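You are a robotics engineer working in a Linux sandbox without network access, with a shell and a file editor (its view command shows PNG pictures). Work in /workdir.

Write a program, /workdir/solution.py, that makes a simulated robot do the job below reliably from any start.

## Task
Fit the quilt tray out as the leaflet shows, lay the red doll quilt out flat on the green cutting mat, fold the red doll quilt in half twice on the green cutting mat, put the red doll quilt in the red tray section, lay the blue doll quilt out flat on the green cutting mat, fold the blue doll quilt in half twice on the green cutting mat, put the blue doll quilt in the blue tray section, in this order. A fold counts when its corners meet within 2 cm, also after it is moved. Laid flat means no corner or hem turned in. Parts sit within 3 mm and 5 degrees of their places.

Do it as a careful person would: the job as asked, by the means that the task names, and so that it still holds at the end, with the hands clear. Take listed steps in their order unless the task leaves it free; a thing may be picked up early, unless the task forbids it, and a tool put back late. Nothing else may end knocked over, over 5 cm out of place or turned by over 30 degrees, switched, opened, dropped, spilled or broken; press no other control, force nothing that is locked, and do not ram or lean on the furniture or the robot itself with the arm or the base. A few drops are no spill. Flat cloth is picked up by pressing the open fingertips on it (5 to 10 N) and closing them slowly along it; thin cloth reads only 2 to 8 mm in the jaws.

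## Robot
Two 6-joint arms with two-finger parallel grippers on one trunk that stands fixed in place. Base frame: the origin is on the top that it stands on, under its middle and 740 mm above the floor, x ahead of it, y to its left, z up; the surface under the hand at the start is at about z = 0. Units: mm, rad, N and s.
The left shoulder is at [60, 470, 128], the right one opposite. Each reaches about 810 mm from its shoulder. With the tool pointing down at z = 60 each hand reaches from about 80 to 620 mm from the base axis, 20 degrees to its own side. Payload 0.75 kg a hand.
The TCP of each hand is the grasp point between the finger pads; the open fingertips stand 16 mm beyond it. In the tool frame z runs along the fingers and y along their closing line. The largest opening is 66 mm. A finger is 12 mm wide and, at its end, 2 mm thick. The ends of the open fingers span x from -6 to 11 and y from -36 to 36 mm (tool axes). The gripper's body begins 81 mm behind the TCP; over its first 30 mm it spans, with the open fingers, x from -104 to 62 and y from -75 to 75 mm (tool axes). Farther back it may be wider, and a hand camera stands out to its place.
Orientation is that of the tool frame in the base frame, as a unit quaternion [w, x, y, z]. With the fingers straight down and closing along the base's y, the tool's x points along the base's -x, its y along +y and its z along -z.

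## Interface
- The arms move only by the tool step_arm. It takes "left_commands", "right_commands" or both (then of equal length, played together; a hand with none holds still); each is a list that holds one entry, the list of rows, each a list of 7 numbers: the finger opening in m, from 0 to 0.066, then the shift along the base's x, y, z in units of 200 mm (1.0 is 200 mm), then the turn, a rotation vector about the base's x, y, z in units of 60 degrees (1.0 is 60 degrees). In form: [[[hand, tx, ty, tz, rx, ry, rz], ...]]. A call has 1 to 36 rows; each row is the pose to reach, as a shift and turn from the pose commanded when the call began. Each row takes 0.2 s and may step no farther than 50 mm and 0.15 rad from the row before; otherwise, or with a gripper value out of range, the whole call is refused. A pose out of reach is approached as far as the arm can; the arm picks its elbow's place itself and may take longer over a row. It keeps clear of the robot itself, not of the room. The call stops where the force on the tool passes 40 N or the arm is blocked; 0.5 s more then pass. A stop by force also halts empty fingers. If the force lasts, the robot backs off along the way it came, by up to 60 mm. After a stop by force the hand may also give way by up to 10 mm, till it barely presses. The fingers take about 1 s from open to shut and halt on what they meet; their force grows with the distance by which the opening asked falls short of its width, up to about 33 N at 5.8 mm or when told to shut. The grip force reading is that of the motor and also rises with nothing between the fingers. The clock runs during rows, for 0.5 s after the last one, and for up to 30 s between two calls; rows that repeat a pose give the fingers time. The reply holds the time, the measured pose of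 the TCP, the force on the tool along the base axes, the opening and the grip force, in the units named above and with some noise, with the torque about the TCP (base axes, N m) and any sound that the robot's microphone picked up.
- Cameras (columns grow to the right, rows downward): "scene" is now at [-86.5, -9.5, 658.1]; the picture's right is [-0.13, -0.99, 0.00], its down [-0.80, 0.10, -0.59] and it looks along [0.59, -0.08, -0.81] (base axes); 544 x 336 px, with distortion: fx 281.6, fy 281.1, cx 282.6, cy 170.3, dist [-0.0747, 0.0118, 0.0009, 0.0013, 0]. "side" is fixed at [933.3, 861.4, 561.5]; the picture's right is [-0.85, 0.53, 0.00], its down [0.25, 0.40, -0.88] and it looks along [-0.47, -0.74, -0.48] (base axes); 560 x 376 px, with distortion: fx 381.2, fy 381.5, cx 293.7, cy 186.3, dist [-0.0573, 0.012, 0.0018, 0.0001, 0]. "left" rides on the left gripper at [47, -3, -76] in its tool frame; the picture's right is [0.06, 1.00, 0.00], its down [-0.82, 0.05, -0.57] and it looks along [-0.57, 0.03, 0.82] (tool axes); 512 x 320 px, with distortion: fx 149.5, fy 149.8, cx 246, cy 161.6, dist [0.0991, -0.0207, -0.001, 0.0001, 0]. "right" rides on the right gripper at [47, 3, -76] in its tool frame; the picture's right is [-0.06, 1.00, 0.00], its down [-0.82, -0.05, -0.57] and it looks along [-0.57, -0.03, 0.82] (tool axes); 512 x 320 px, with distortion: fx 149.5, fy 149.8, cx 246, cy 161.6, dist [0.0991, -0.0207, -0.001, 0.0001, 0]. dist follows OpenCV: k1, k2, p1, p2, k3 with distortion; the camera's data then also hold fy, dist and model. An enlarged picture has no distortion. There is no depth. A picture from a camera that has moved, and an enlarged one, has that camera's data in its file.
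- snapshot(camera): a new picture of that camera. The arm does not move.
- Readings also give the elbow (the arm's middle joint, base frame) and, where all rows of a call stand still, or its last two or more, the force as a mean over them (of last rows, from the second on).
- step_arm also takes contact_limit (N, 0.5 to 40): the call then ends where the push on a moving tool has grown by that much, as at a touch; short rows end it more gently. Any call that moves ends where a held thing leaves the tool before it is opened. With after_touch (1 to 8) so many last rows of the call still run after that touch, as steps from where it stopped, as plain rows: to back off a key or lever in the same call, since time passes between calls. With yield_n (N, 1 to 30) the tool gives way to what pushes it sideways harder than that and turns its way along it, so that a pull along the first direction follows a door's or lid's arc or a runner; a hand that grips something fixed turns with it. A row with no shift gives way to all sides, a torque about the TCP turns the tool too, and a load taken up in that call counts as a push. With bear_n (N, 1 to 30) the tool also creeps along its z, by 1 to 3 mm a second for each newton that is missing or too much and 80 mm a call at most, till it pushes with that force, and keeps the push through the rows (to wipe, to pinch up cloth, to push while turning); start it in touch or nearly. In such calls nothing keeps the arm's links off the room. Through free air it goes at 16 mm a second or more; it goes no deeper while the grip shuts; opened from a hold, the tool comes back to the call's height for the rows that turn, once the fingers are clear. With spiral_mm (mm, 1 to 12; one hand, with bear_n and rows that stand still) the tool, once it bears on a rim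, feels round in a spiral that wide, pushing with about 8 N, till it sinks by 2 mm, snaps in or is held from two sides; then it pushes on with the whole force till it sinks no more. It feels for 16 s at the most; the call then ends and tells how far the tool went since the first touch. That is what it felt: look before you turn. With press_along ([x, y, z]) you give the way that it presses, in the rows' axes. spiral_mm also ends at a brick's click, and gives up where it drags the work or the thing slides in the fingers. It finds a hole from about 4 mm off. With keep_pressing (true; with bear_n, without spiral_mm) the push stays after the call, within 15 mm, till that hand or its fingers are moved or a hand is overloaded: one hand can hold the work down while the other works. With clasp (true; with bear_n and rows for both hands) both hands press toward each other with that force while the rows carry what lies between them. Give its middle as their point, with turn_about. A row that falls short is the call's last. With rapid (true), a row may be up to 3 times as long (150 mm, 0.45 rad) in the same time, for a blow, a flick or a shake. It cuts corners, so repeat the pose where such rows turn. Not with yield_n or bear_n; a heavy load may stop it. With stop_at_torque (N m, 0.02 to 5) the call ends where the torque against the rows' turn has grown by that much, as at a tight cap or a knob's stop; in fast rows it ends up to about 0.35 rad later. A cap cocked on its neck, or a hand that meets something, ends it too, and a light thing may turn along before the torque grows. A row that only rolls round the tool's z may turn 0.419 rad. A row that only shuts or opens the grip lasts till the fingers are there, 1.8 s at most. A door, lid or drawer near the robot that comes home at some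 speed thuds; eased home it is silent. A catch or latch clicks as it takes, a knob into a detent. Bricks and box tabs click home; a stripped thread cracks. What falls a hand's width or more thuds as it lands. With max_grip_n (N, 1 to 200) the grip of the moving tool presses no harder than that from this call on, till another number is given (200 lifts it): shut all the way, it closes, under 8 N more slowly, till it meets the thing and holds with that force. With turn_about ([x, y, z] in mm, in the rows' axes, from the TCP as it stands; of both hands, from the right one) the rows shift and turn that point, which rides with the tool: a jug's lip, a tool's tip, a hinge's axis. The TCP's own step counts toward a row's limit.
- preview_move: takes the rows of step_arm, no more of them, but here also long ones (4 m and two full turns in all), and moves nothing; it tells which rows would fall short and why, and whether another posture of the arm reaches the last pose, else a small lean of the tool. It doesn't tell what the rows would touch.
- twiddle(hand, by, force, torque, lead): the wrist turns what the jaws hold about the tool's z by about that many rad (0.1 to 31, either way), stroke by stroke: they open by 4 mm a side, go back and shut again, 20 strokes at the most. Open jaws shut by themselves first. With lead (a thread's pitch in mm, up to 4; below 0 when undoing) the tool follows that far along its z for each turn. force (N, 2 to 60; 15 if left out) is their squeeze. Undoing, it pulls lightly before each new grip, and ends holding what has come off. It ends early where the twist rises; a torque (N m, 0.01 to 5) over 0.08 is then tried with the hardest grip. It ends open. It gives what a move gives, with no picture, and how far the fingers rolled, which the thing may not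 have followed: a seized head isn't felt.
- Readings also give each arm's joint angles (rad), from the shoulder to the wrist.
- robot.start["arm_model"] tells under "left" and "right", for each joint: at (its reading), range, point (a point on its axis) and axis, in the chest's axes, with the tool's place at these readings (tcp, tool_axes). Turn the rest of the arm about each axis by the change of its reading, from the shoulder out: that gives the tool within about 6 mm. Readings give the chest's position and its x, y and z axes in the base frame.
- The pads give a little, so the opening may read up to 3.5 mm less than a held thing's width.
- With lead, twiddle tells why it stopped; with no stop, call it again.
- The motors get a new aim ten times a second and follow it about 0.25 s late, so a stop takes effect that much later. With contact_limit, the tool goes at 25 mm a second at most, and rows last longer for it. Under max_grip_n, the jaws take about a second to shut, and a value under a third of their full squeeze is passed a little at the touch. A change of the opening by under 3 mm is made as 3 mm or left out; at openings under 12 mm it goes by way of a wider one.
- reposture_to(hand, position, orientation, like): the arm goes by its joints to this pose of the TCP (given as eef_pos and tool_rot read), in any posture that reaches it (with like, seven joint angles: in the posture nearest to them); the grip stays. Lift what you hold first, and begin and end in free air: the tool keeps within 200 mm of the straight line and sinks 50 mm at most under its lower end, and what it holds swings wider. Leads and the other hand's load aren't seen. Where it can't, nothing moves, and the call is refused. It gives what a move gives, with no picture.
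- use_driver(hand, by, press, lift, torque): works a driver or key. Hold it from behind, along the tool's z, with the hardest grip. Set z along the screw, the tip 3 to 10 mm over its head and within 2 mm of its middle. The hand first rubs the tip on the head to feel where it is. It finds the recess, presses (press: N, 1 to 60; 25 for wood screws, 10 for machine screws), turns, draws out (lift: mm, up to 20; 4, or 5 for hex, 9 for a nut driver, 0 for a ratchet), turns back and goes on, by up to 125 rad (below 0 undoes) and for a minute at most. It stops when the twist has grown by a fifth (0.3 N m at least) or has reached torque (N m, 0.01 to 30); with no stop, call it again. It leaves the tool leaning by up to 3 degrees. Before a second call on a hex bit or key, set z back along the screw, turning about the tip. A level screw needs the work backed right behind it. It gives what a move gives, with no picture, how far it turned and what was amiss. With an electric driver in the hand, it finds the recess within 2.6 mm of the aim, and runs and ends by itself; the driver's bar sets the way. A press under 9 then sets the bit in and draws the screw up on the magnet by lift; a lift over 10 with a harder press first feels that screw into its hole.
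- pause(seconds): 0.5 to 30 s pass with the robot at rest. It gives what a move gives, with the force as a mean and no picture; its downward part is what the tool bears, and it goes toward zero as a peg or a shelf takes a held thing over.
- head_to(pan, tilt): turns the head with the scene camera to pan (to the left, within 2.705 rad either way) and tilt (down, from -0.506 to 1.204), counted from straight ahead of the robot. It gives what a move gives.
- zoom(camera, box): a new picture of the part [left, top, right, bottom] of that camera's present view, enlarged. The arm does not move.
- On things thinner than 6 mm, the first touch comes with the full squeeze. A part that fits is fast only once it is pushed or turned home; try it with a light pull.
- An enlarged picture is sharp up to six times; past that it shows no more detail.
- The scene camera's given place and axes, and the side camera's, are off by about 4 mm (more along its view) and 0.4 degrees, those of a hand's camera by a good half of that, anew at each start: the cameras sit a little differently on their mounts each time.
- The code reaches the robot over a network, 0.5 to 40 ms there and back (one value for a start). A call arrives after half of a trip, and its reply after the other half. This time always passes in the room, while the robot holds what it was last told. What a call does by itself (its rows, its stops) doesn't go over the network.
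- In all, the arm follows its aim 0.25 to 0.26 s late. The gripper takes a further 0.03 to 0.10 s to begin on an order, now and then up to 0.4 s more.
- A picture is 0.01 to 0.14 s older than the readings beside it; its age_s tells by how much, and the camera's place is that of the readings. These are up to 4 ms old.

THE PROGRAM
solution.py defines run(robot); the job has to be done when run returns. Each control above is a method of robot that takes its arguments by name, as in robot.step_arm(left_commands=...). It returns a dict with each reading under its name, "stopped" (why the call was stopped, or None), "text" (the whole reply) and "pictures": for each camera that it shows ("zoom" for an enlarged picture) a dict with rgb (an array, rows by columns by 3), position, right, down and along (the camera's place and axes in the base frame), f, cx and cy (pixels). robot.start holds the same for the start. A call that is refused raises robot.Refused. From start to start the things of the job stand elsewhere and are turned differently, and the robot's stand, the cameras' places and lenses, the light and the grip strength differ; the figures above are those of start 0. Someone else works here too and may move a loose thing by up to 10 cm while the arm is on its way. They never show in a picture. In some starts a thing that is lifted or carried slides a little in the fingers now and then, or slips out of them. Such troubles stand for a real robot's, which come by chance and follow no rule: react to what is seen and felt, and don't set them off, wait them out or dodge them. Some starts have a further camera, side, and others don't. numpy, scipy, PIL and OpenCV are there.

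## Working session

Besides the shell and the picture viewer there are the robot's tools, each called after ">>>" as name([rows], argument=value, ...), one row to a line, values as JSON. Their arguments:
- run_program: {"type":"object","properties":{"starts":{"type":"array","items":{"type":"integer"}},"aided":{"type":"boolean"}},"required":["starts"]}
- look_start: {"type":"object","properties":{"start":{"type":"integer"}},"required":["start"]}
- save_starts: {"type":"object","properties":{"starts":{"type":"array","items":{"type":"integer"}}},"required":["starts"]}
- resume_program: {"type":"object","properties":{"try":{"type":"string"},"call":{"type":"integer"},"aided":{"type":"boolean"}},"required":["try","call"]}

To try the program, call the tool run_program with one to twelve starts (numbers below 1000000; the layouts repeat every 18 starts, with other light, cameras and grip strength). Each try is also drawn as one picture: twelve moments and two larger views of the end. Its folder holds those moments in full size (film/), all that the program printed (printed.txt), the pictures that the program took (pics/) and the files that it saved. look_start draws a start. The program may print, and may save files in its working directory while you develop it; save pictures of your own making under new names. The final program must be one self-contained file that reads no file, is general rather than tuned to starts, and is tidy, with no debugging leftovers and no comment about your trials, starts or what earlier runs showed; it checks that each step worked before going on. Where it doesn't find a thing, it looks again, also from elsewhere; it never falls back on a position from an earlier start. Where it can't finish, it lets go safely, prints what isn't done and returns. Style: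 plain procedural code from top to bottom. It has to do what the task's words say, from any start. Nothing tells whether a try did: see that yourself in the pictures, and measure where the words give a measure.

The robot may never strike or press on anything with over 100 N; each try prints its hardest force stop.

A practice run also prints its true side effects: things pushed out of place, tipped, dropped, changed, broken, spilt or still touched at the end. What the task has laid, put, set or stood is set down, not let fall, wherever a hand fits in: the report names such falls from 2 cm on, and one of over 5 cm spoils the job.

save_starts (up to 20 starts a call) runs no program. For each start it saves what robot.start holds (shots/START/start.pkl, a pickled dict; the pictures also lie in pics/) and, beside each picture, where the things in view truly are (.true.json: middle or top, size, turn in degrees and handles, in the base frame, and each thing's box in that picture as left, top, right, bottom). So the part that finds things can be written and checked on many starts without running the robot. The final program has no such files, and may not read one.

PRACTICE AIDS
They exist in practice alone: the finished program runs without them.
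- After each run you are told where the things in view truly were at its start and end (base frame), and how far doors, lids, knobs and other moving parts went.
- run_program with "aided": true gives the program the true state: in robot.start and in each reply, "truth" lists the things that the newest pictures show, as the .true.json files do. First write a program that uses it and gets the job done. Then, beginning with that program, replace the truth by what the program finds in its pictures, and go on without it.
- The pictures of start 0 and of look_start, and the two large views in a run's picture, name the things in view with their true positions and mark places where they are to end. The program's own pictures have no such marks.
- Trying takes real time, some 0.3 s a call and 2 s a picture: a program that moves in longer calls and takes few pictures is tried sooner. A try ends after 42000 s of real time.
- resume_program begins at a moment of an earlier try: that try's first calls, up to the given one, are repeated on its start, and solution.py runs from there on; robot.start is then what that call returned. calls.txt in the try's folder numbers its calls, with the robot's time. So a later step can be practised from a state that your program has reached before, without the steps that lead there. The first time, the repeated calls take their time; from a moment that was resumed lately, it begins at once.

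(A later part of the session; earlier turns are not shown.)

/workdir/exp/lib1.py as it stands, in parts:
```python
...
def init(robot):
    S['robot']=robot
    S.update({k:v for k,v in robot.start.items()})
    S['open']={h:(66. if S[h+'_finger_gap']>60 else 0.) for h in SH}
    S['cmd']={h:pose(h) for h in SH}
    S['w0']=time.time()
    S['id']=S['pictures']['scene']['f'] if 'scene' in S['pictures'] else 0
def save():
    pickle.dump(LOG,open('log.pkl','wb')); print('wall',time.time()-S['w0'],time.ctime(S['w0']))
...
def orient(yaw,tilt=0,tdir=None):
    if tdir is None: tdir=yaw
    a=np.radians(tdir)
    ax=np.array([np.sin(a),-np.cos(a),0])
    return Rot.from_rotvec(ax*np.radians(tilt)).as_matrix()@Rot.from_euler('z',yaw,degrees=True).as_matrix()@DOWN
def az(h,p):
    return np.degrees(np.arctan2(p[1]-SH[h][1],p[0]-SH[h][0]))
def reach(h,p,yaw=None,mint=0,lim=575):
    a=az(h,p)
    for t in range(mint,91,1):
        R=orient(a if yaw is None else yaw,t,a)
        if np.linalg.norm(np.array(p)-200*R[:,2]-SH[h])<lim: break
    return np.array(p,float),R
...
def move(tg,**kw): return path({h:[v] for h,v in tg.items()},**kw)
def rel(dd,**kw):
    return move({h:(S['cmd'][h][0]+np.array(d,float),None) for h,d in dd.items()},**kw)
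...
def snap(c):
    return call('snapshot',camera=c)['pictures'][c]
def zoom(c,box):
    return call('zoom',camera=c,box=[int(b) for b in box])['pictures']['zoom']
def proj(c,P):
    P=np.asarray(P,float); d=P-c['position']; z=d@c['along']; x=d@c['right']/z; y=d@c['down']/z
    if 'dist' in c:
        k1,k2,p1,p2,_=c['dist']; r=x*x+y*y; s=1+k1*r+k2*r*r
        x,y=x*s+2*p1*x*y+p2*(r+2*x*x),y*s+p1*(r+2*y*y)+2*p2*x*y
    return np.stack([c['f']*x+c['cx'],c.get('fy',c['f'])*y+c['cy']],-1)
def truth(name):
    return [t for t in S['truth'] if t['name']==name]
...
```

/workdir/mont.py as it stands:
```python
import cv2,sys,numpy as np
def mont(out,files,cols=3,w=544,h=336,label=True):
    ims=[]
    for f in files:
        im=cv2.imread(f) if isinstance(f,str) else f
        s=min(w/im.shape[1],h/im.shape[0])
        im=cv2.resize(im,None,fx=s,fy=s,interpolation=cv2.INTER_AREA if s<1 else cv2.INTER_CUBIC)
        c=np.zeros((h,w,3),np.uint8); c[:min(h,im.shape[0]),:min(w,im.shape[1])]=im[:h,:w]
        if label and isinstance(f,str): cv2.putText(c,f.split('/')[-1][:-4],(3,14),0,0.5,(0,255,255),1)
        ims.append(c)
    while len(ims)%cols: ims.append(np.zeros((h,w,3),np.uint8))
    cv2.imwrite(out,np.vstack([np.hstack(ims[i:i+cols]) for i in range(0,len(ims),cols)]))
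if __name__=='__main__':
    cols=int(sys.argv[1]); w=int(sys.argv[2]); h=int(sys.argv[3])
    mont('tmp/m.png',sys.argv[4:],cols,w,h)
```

```bash
cd /workdir; ls runs; cat runs/00[45]*/log.txt
```

```text
002_start0
003_start0
004_start0
004_start1
[1 1s] right wall=3.7 at [ 300.3 -400.3  251.7] err [ 0.3 -0.3  1.7] [-0.1  0.6 -0. ] F [5.6, 2.1, 2.5] gap 66.0 0.0 
[3 1s] red doll quilt corners [[296.0, 264.0, 3.0], [377.0, 326.0, 10.0], [418.0, 199.0, 22.0], [221.0, 178.0, 3.0]] sides [102.2 134.  199.  114.1] open 0.35 top 68.0 {}
[4 3s] left wall=4.5 at [399.7 212.8 129.1] err [-3.3  1.8 -0.9] [0.1 0.3 0.5] F [-6.8, 4.2, -1.3] gap 50.0 0.0 
[5 4s] left wall=2.8 at [402.1 210.3  48.5] err [-0.9 -0.7  3.5] [-0.4 -0.2 -0.1] F [-0.5, -1.0, 3.2] gap 50.0 0.1 
[6 6s] left wall=8.0 at [403.6 209.2  19.4] err [ 0.6 -1.8  9.4] [-0.8 -0.6 -0.6] F [-0.2, 1.2, 16.3] gap 50.2 0.8 
[8 14s] left wall=85.2 at [399.6 203.   19.4] err [-3.4 -8.   9.4] [-1.2 -0.6 -0.6] F [-3.6, -0.5, 13.5] gap 7.3 5.4 
[10 15s] left wall=10.8 at [399.5 213.2  97.6] err [ -3.5   2.2 -12.4] [0.6 1.3 0.1] F [1.2, -0.3, -4.9] gap 2.6 33.2 
[15 15s] red doll quilt corners [[297.0, 265.0, 3.0], [378.0, 330.0, 8.0], [412.0, 200.0, 104.0], [219.0, 173.0, 3.0]] sides [104.  165.1 219.5 120.6] open 0.33 top 110.0 {}
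[16 16s] left wall=13.7 at [401.9 200.2 287.3] err [  1.9   0.2 -12.7] [ 1.2  1.5 -0.4] F [1.0, -0.8, -2.7] gap 2.6 33.3 
[17 18s] left wall=16.8 at [331.6   0.4 422.8] err [ 1.6  0.4 -7.2] [0.6 0.8 0.2] F [-4.4, 6.7, -5.5] gap 2.6 32.9 
[22 18s] red doll quilt corners [[321.0, -76.0, 33.0], [359.0, 36.0, 176.0], [332.0, -2.0, 440.0], [342.0, 57.0, 167.0]] sides [185.6 268.1 279.5 190. ] open 0.19 top 440.0 {}
[23 21s] right wall=20.0 at [ 229.3 -173.2  202.1] err [-0.7 -3.2  2.1] [-0.  -0.1  0.2] F [-0.1, -0.1, 3.8] gap 66.0 0.0 
[25 24s] right wall=18.9 at [ 297.3 -401.   249.5] err [-2.7 -1.  -0.5] [0.5 0.2 0.2] F [-3.9, -1.3, -4.8] gap 66.0 0.0 
[26 30s] left wall=36.7 at [326.9 199.6  26.6] err [-3.1 -0.4 -3.4] [ 0.4  0.3 -0.6] F [6.1, -7.0, -1.7] gap 2.6 32.7 
[31 30s] red doll quilt corners [[336.0, -40.0, 3.0], [351.0, 81.0, 3.0], [340.0, 190.0, 35.0], [420.0, -1.0, 3.0]] sides [121.9 114.1 209.5  92.6] open 0.51 top 42.0 {}
[32 31s] left wall=10.4 at [328.2 201.4  26.8] err [-1.8  1.4 -3.2] [ 0.2  0.3 -0.2] F [4.9, -4.1, -1.7] gap 65.5 0.0 
[33 34s] left wall=8.6 at [301.4 418.7 201.7] err [ 1.4 -1.3  1.7] [ 0.3 -0.2 -0.2] F [5.6, -2.2, 1.1] gap 65.5 0.0 
[37 34s] red doll quilt corners [[336.0, -41.0, 3.0], [350.0, 81.0, 3.0], [313.0, 253.0, 3.0], [421.0, 0.0, 3.0]] sides [122.8 175.9 275.1  94.4] open 0.54 top 43.0 {}
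[1 1s] right wall=3.3 at [ 304.9 -398.1  250.2] err [4.9 1.9 0.2] [-0.1 -0.3  0. ] F [5.5, 2.6, 2.4] gap 66.1 0.0 
[3 1s] blue doll quilt corners [[460.0, 265.0, 3.0], [576.0, 327.0, 3.0], [668.0, 245.0, 9.0], [546.0, 264.0, 74.0]] sides [131.5 123.4 139.5 111.5] open 0.28 top 74.0 {}
[4 4s] left wall=5.9 at [647.4 244.8 123.5] err [-2.6 -0.2 -6.5] [-0.1  0.5  0.2] F [-16.0, 6.3, -3.7] gap 50.1 0.0 
[5 5s] left wall=2.8 at [647.3 244.6  34.5] err [ -2.7  -0.4 -10.5] [0.1 0.7 0.1] F [10.7, -4.3, 1.2] gap 50.1 0.1 
[6 6s] left wall=10.1 at [652.7 242.2  22.1] err [ 2.7 -2.8 12.1] [-0.8 -1.4  0.2] F [2.9, -1.3, 12.5] gap 50.1 0.1 
[8 14s] left wall=77.1 at [651.1 236.1  21.9] err [ 1.1 -8.9 11.9] [-1.  -1.6 -0.4] F [2.9, -2.2, 11.6] gap 8.4 10.2 
[10 16s] left wall=12.4 at [646.5 244.4  86.3] err [ -3.5  -0.6 -23.7] [ 0.5  1.8 -0.1] F [-1.8, 0.4, -3.7] gap 2.5 31.6 
[15 16s] blue doll quilt corners [[460.0, 265.0, 3.0], [576.0, 327.0, 3.0], [652.0, 243.0, 80.0], [563.0, 246.0, 67.0]] sides [131.5 137.   90.  122.7] open 0.29 top 80.0 {}
[16 18s] left wall=20.9 at [403.6 197.8 294.8] err [ 3.6 -2.2 -5.2] [-0.1  0.6  0.2] F [6.6, -5.8, 3.7] gap 2.2 32.2 
[17 20s] left wall=17.1 at [332.2  -0.1 420.5] err [ 2.2 -0.1 -9.5] [0.7 0.9 0.1] F [-5.8, 8.7, -6.7] gap 2.2 32.2 
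[22 20s] blue doll quilt corners [[330.0, 3.0, 3.0], [385.0, 66.0, 157.0], [338.0, -9.0, 415.0], [296.0, -68.0, 133.0]] sides [175.2 272.8 291.2 152. ] open 0.12 top 415.0 {}
[23 23s] right wall=18.3 at [ 231.6 -172.   203.3] err [ 1.6 -2.   3.3] [ 0.3  0.1 -0.3] F [1.0, -0.9, 4.2] gap 66.1 0.0 
[25 26s] right wall=16.2 at [ 299.6 -400.9  250.1] err [-0.4 -0.9  0.1] [ 0.  -0.2  0.1] F [-3.9, -1.5, -3.4] gap 66.1 0.1 
[26 31s] left wall=37.4 at [328.5 197.9  28.4] err [-1.5 -2.1 -1.6] [ 0.3  0.  -0.7] F [5.9, -7.5, 2.0] gap 2.2 32.5 
[31 31s] blue doll quilt corners [[326.0, 12.0, 3.0], [402.0, 93.0, 10.0], [332.0, 198.0, 21.0], [297.0, -1.0, 15.0]] sides [111.3 126.7 202.1  34. ] open 0.36 top 41.0 {}
[32 33s] left wall=13.7 at [329.3 200.6  27.6] err [-0.7  0.6 -2.4] [ 0.   0.1 -0.3] F [5.1, -4.7, -0.7] gap 65.8 0.0 
[33 35s] left wall=11.4 at [303.2 418.6 200.9] err [ 3.2 -1.4  0.9] [ 0.1 -0.5 -0.1] F [6.2, -2.4, 1.5] gap 66.1 0.0 
[37 35s] blue doll quilt corners [[329.0, 29.0, 3.0], [408.0, 105.0, 9.0], [312.0, 244.0, 8.0], [299.0, 16.0, 15.0]] sides [109.8 168.9 228.5  34.8] open 0.41 top 40.0 {}
```

```bash
cd /workdir; ls runs/004_start0/pics/*.png | xargs -n1 basename | tr '\n' ' '; for s in 0 1; do python3 mont.py 3 544 336 runs/004_start$s/pics/{007,009,012,015,019,021,024,028,035}_*.png; cp tmp/m.png tmp/m$s.png; done
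```

```text
000_left.png 000_right.png 000_scene.png 000_side.png 002_scene.png 003_zoom.png 007_left.png 010_left.png 012_scene.png 013_zoom.png 014_side.png 015_zoom.png 016_left.png 019_scene.png 020_zoom.png 021_side.png 022_zoom.png 023_left.png 025_right.png 030_scene.png 031_zoom.png 032_side.png 033_zoom.png 034_left.png 037_scene.png 038_zoom.png 039_side.png 040_zoom.png [ WARN:0@0.016] global loadsave.cpp:275 findDecoder imread_('runs/004_start0/pics/009_*.png'): can't open/read file: check file path/integrity
Traceback (most recent call last):
  File "/workdir/mont.py", line 15, in <module>
    mont('tmp/m.png',sys.argv[4:],cols,w,h)
    ~~~~^^^^^^^^^^^^^^^^^^^^^^^^^^^^^^^^^^^
  File "/workdir/mont.py", line 6, in mont
    s=min(w/im.shape[1],h/im.shape[0])
            ^^^^^^^^
AttributeError: 'NoneType' object has no attribute 'shape'
[ WARN:0@0.012] global loadsave.cpp:275 findDecoder imread_('runs/004_start1/pics/009_*.png'): can't open/read file: check file path/integrity
Traceback (most recent call last):
  File "/workdir/mont.py", line 15, in <module>
    mont('tmp/m.png',sys.argv[4:],cols,w,h)
    ~~~~^^^^^^^^^^^^^^^^^^^^^^^^^^^^^^^^^^^
  File "/workdir/mont.py", line 6, in mont
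    s=min(w/im.shape[1],h/im.shape[0])
            ^^^^^^^^
AttributeError: 'NoneType' object has no attribute 'shape'
```

View /workdir/tmp/m0.png

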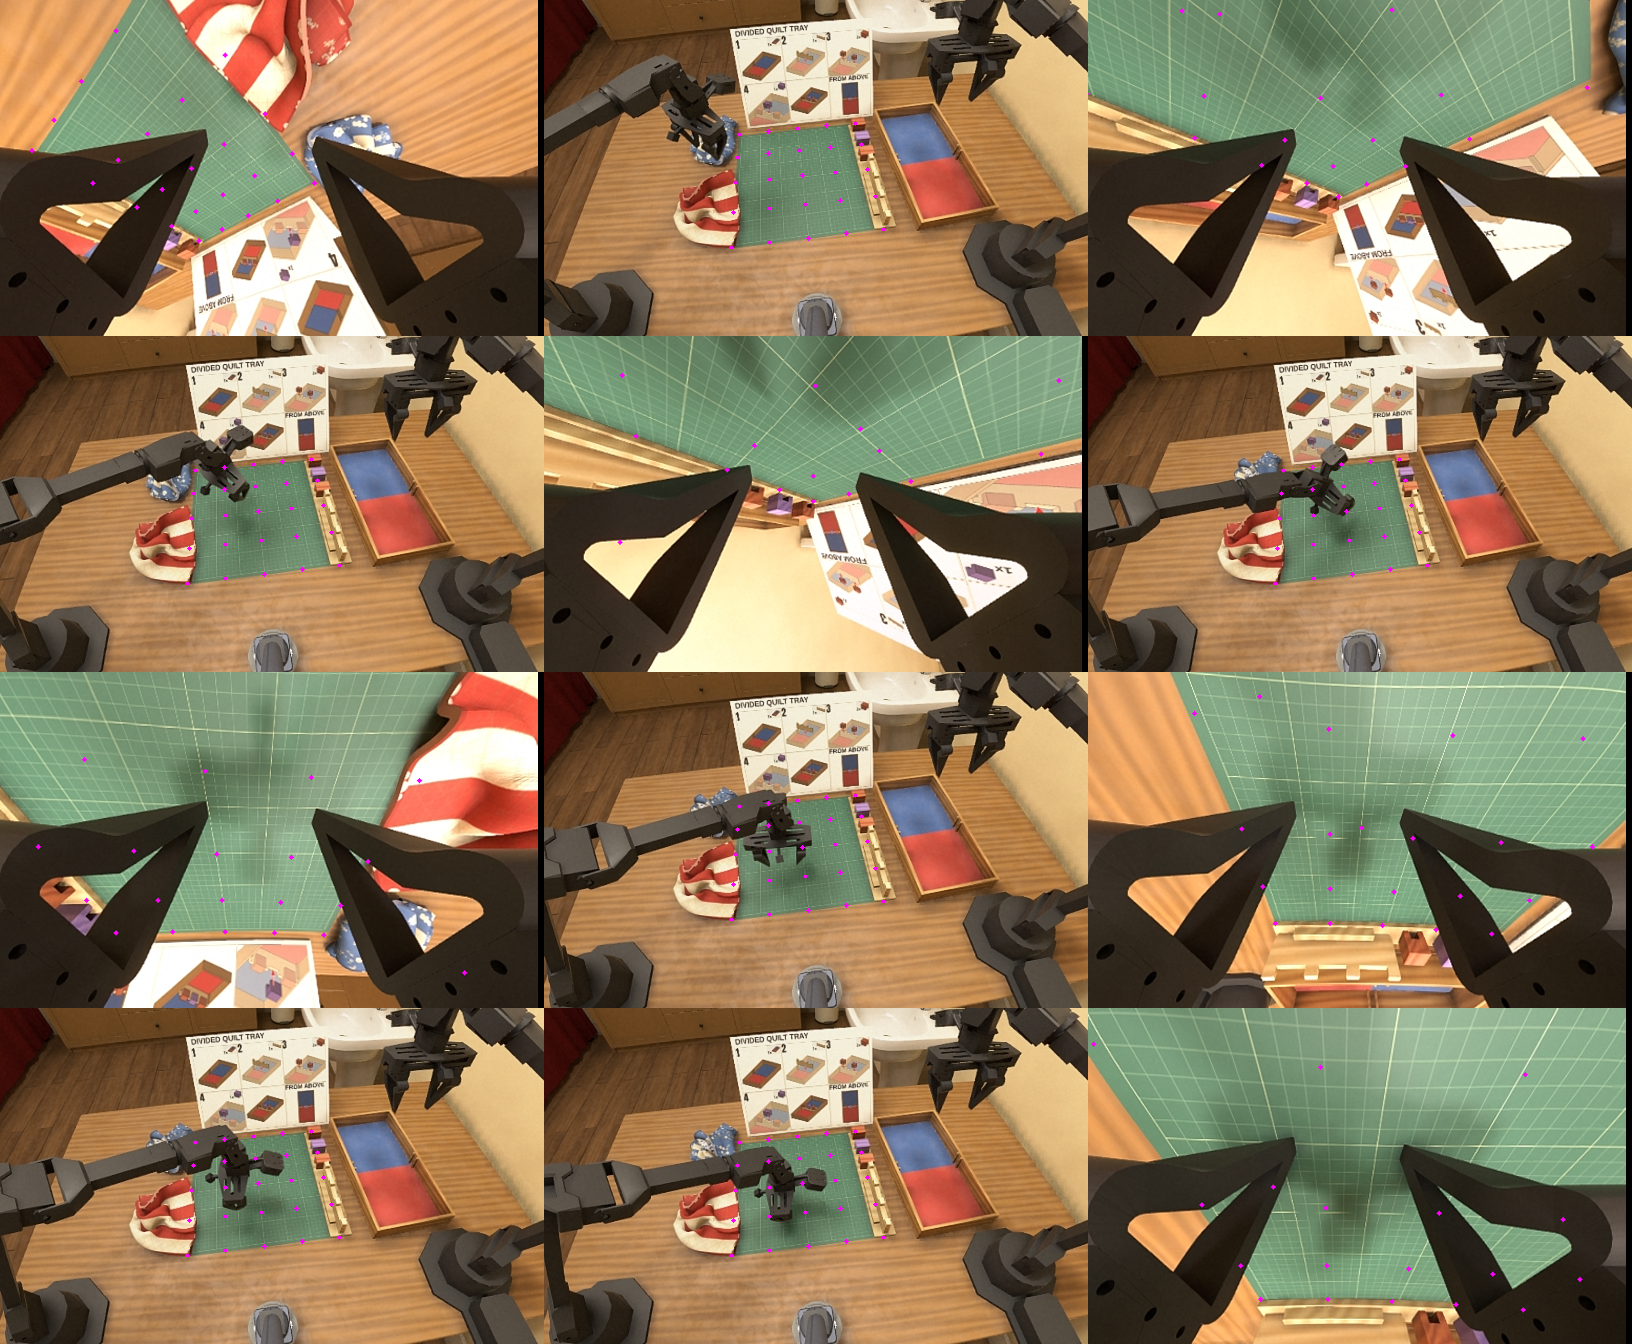

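View /workdir/tmp/m1.png

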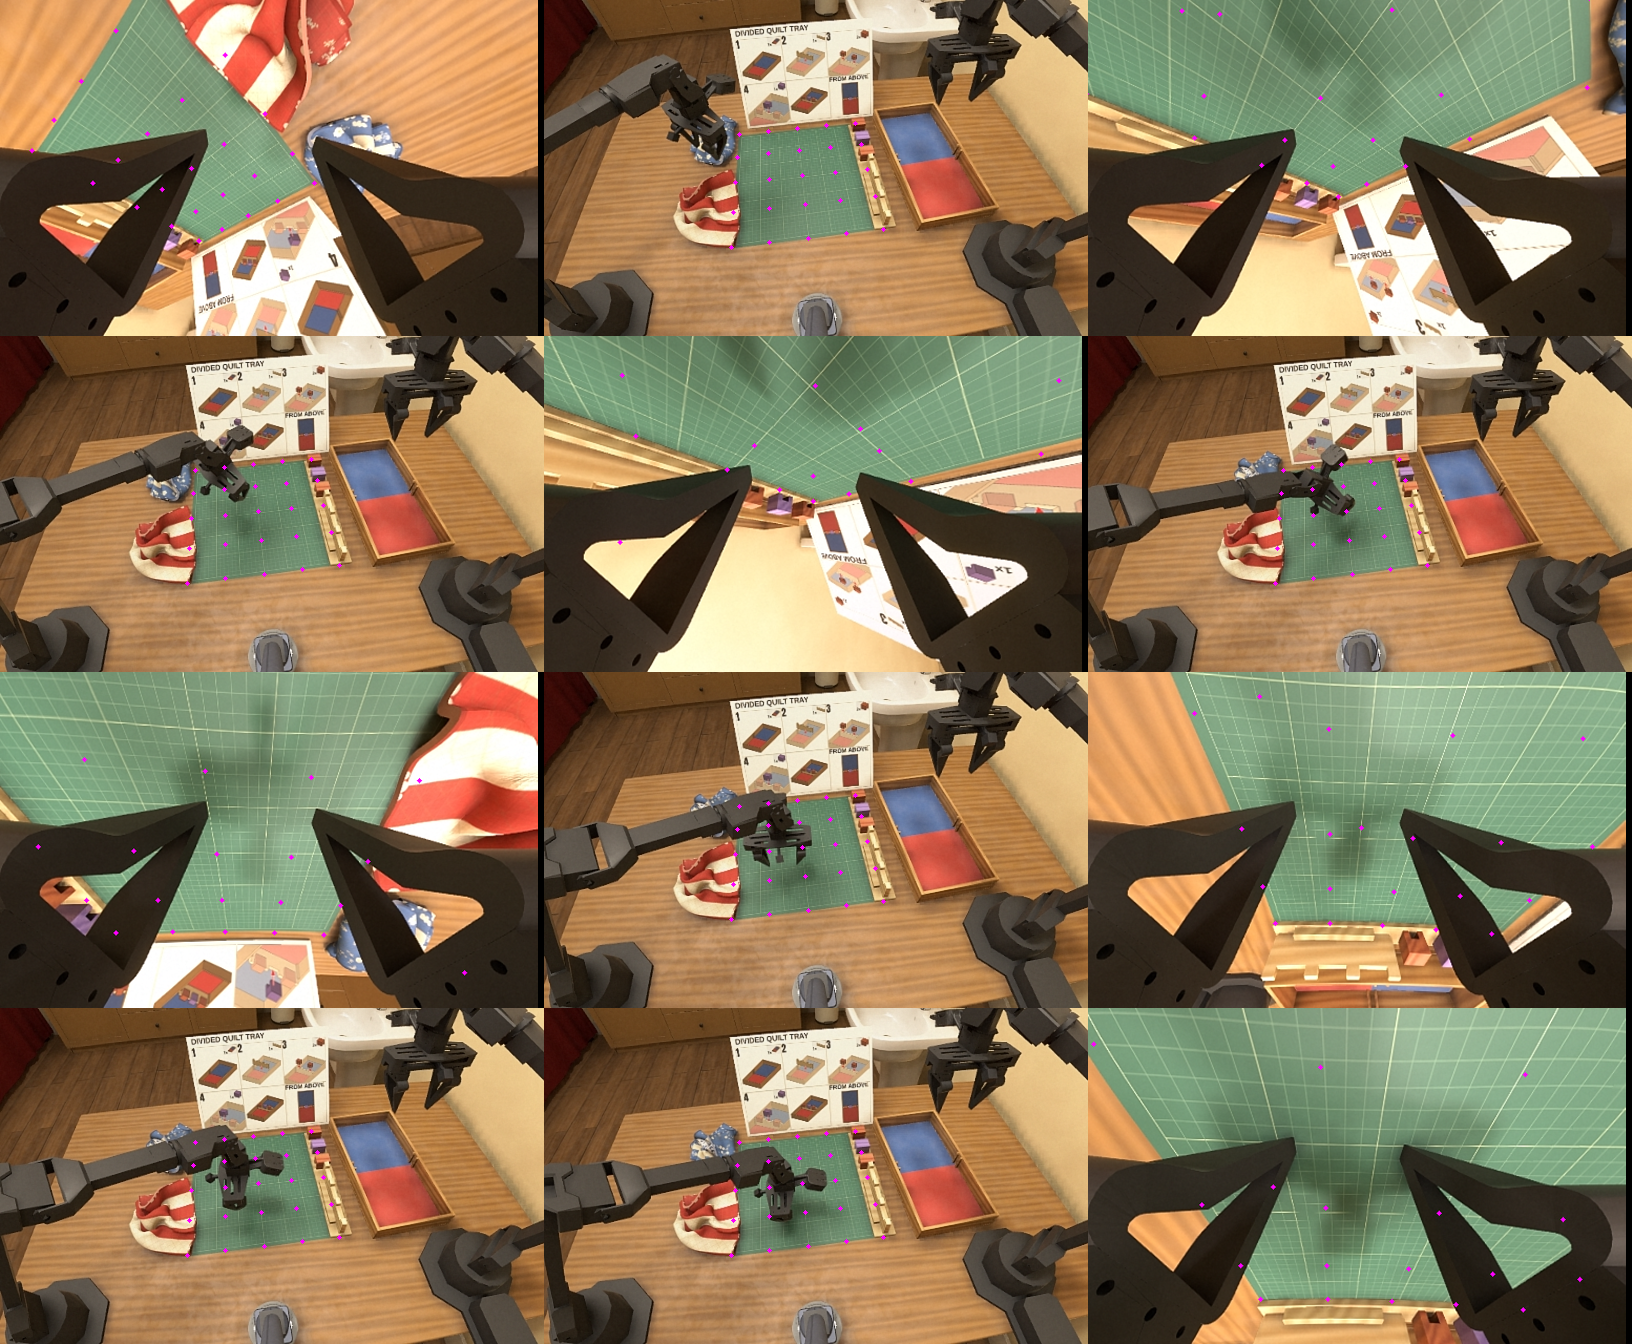

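```bash
cd /workdir; rm tmp/m*.png; python3 mont.py 4 400 260 runs/004_start0/pics/{007,010,020,022,025,038}_*.png runs/004_start1/pics/{007,010,020,022,025,038}_*.png
```

```text
(no output)
```

View /workdir/tmp/m.png

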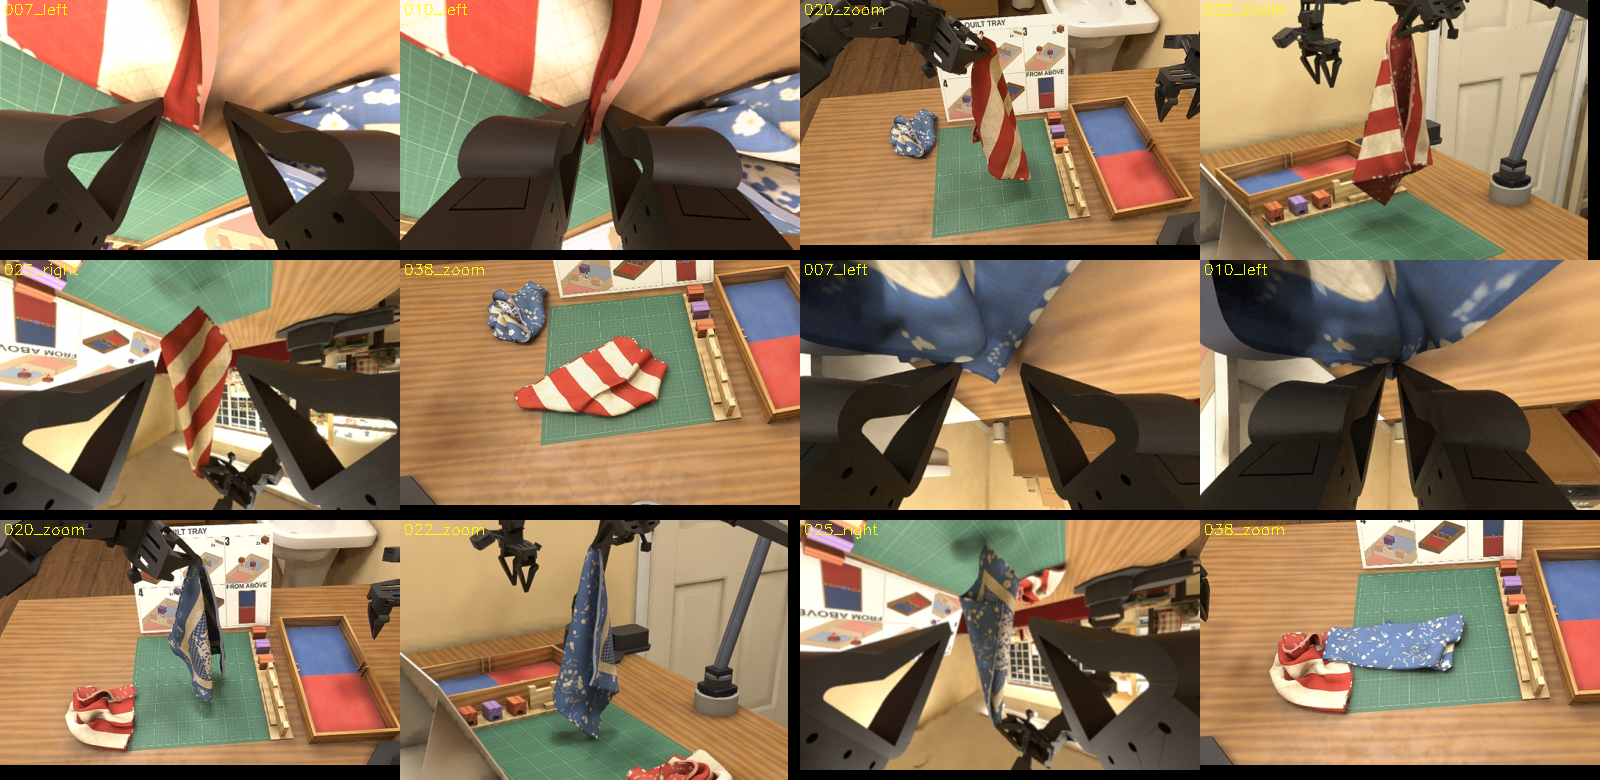

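```bash
cd /workdir; cat > exp/e3.py <<'E'
def run(robot):
    init(robot)
    rng=np.random.default_rng(5)
    snap('scene'); mat=np.array(truth('green cutting mat')[0]['top'])
    park={'left':([250,420,220],orient(-20)),'right':([250,-470,220],orient(0))}
    move(park)
    c=snap('scene'); 
    tr=np.array(truth('oak quilt tray')[0]['centre']); dv=np.array(truth('tray divider')[0]['centre'])
    for m,r in ((mat,230),(tr,230),(dv+[90,0,0],200)):
        u=proj(c,m); s=r*c['f']/((m-c['position'])@c['along'])
        zoom('scene',[u[0]-s,u[1]-s*.8,u[0]+s,u[1]+s*.8])
    for h,sg in (('left',1),('right',-1)):
        for k in range(14):
            p=mat+[rng.uniform(-150,100),sg*rng.uniform(-20,140),rng.uniform(110,200)]
            if k>9: p[2]=60; p[1]=mat[1]+sg*rng.uniform(0,60)
            yaw=az(h,p)+rng.uniform(-70,70)
            p,R=reach(h,p,yaw,mint=int(rng.choice([0,0,20])))
            if k==0: move({h:(p*[1,1,0]+[0,0,220],R)})
            move({h:(p,R)})
            snap(h)
        rel({h:(0,0,150)})
        move({h:park[h]})
    h='right'
    for p,yaw in ((tr+[-40,0,120],0),(tr+[0,60,80],0),(tr+[0,-60,80],0),(tr+[0,0,100],90),(tr+[0,0,100],-90),(dv+[0,0,100],0),(dv+[130,0,70],0),(dv+[190,0,70],0)):
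        move({h:reach(h,p,yaw)})
        zoom(h,[60,0,440,235])
        zoom(h,[170,60,330,160])
        snap(h)
    save()
E
cat exp/lib1.py exp/e3.py > solution.py
```

```text
(no output)
```

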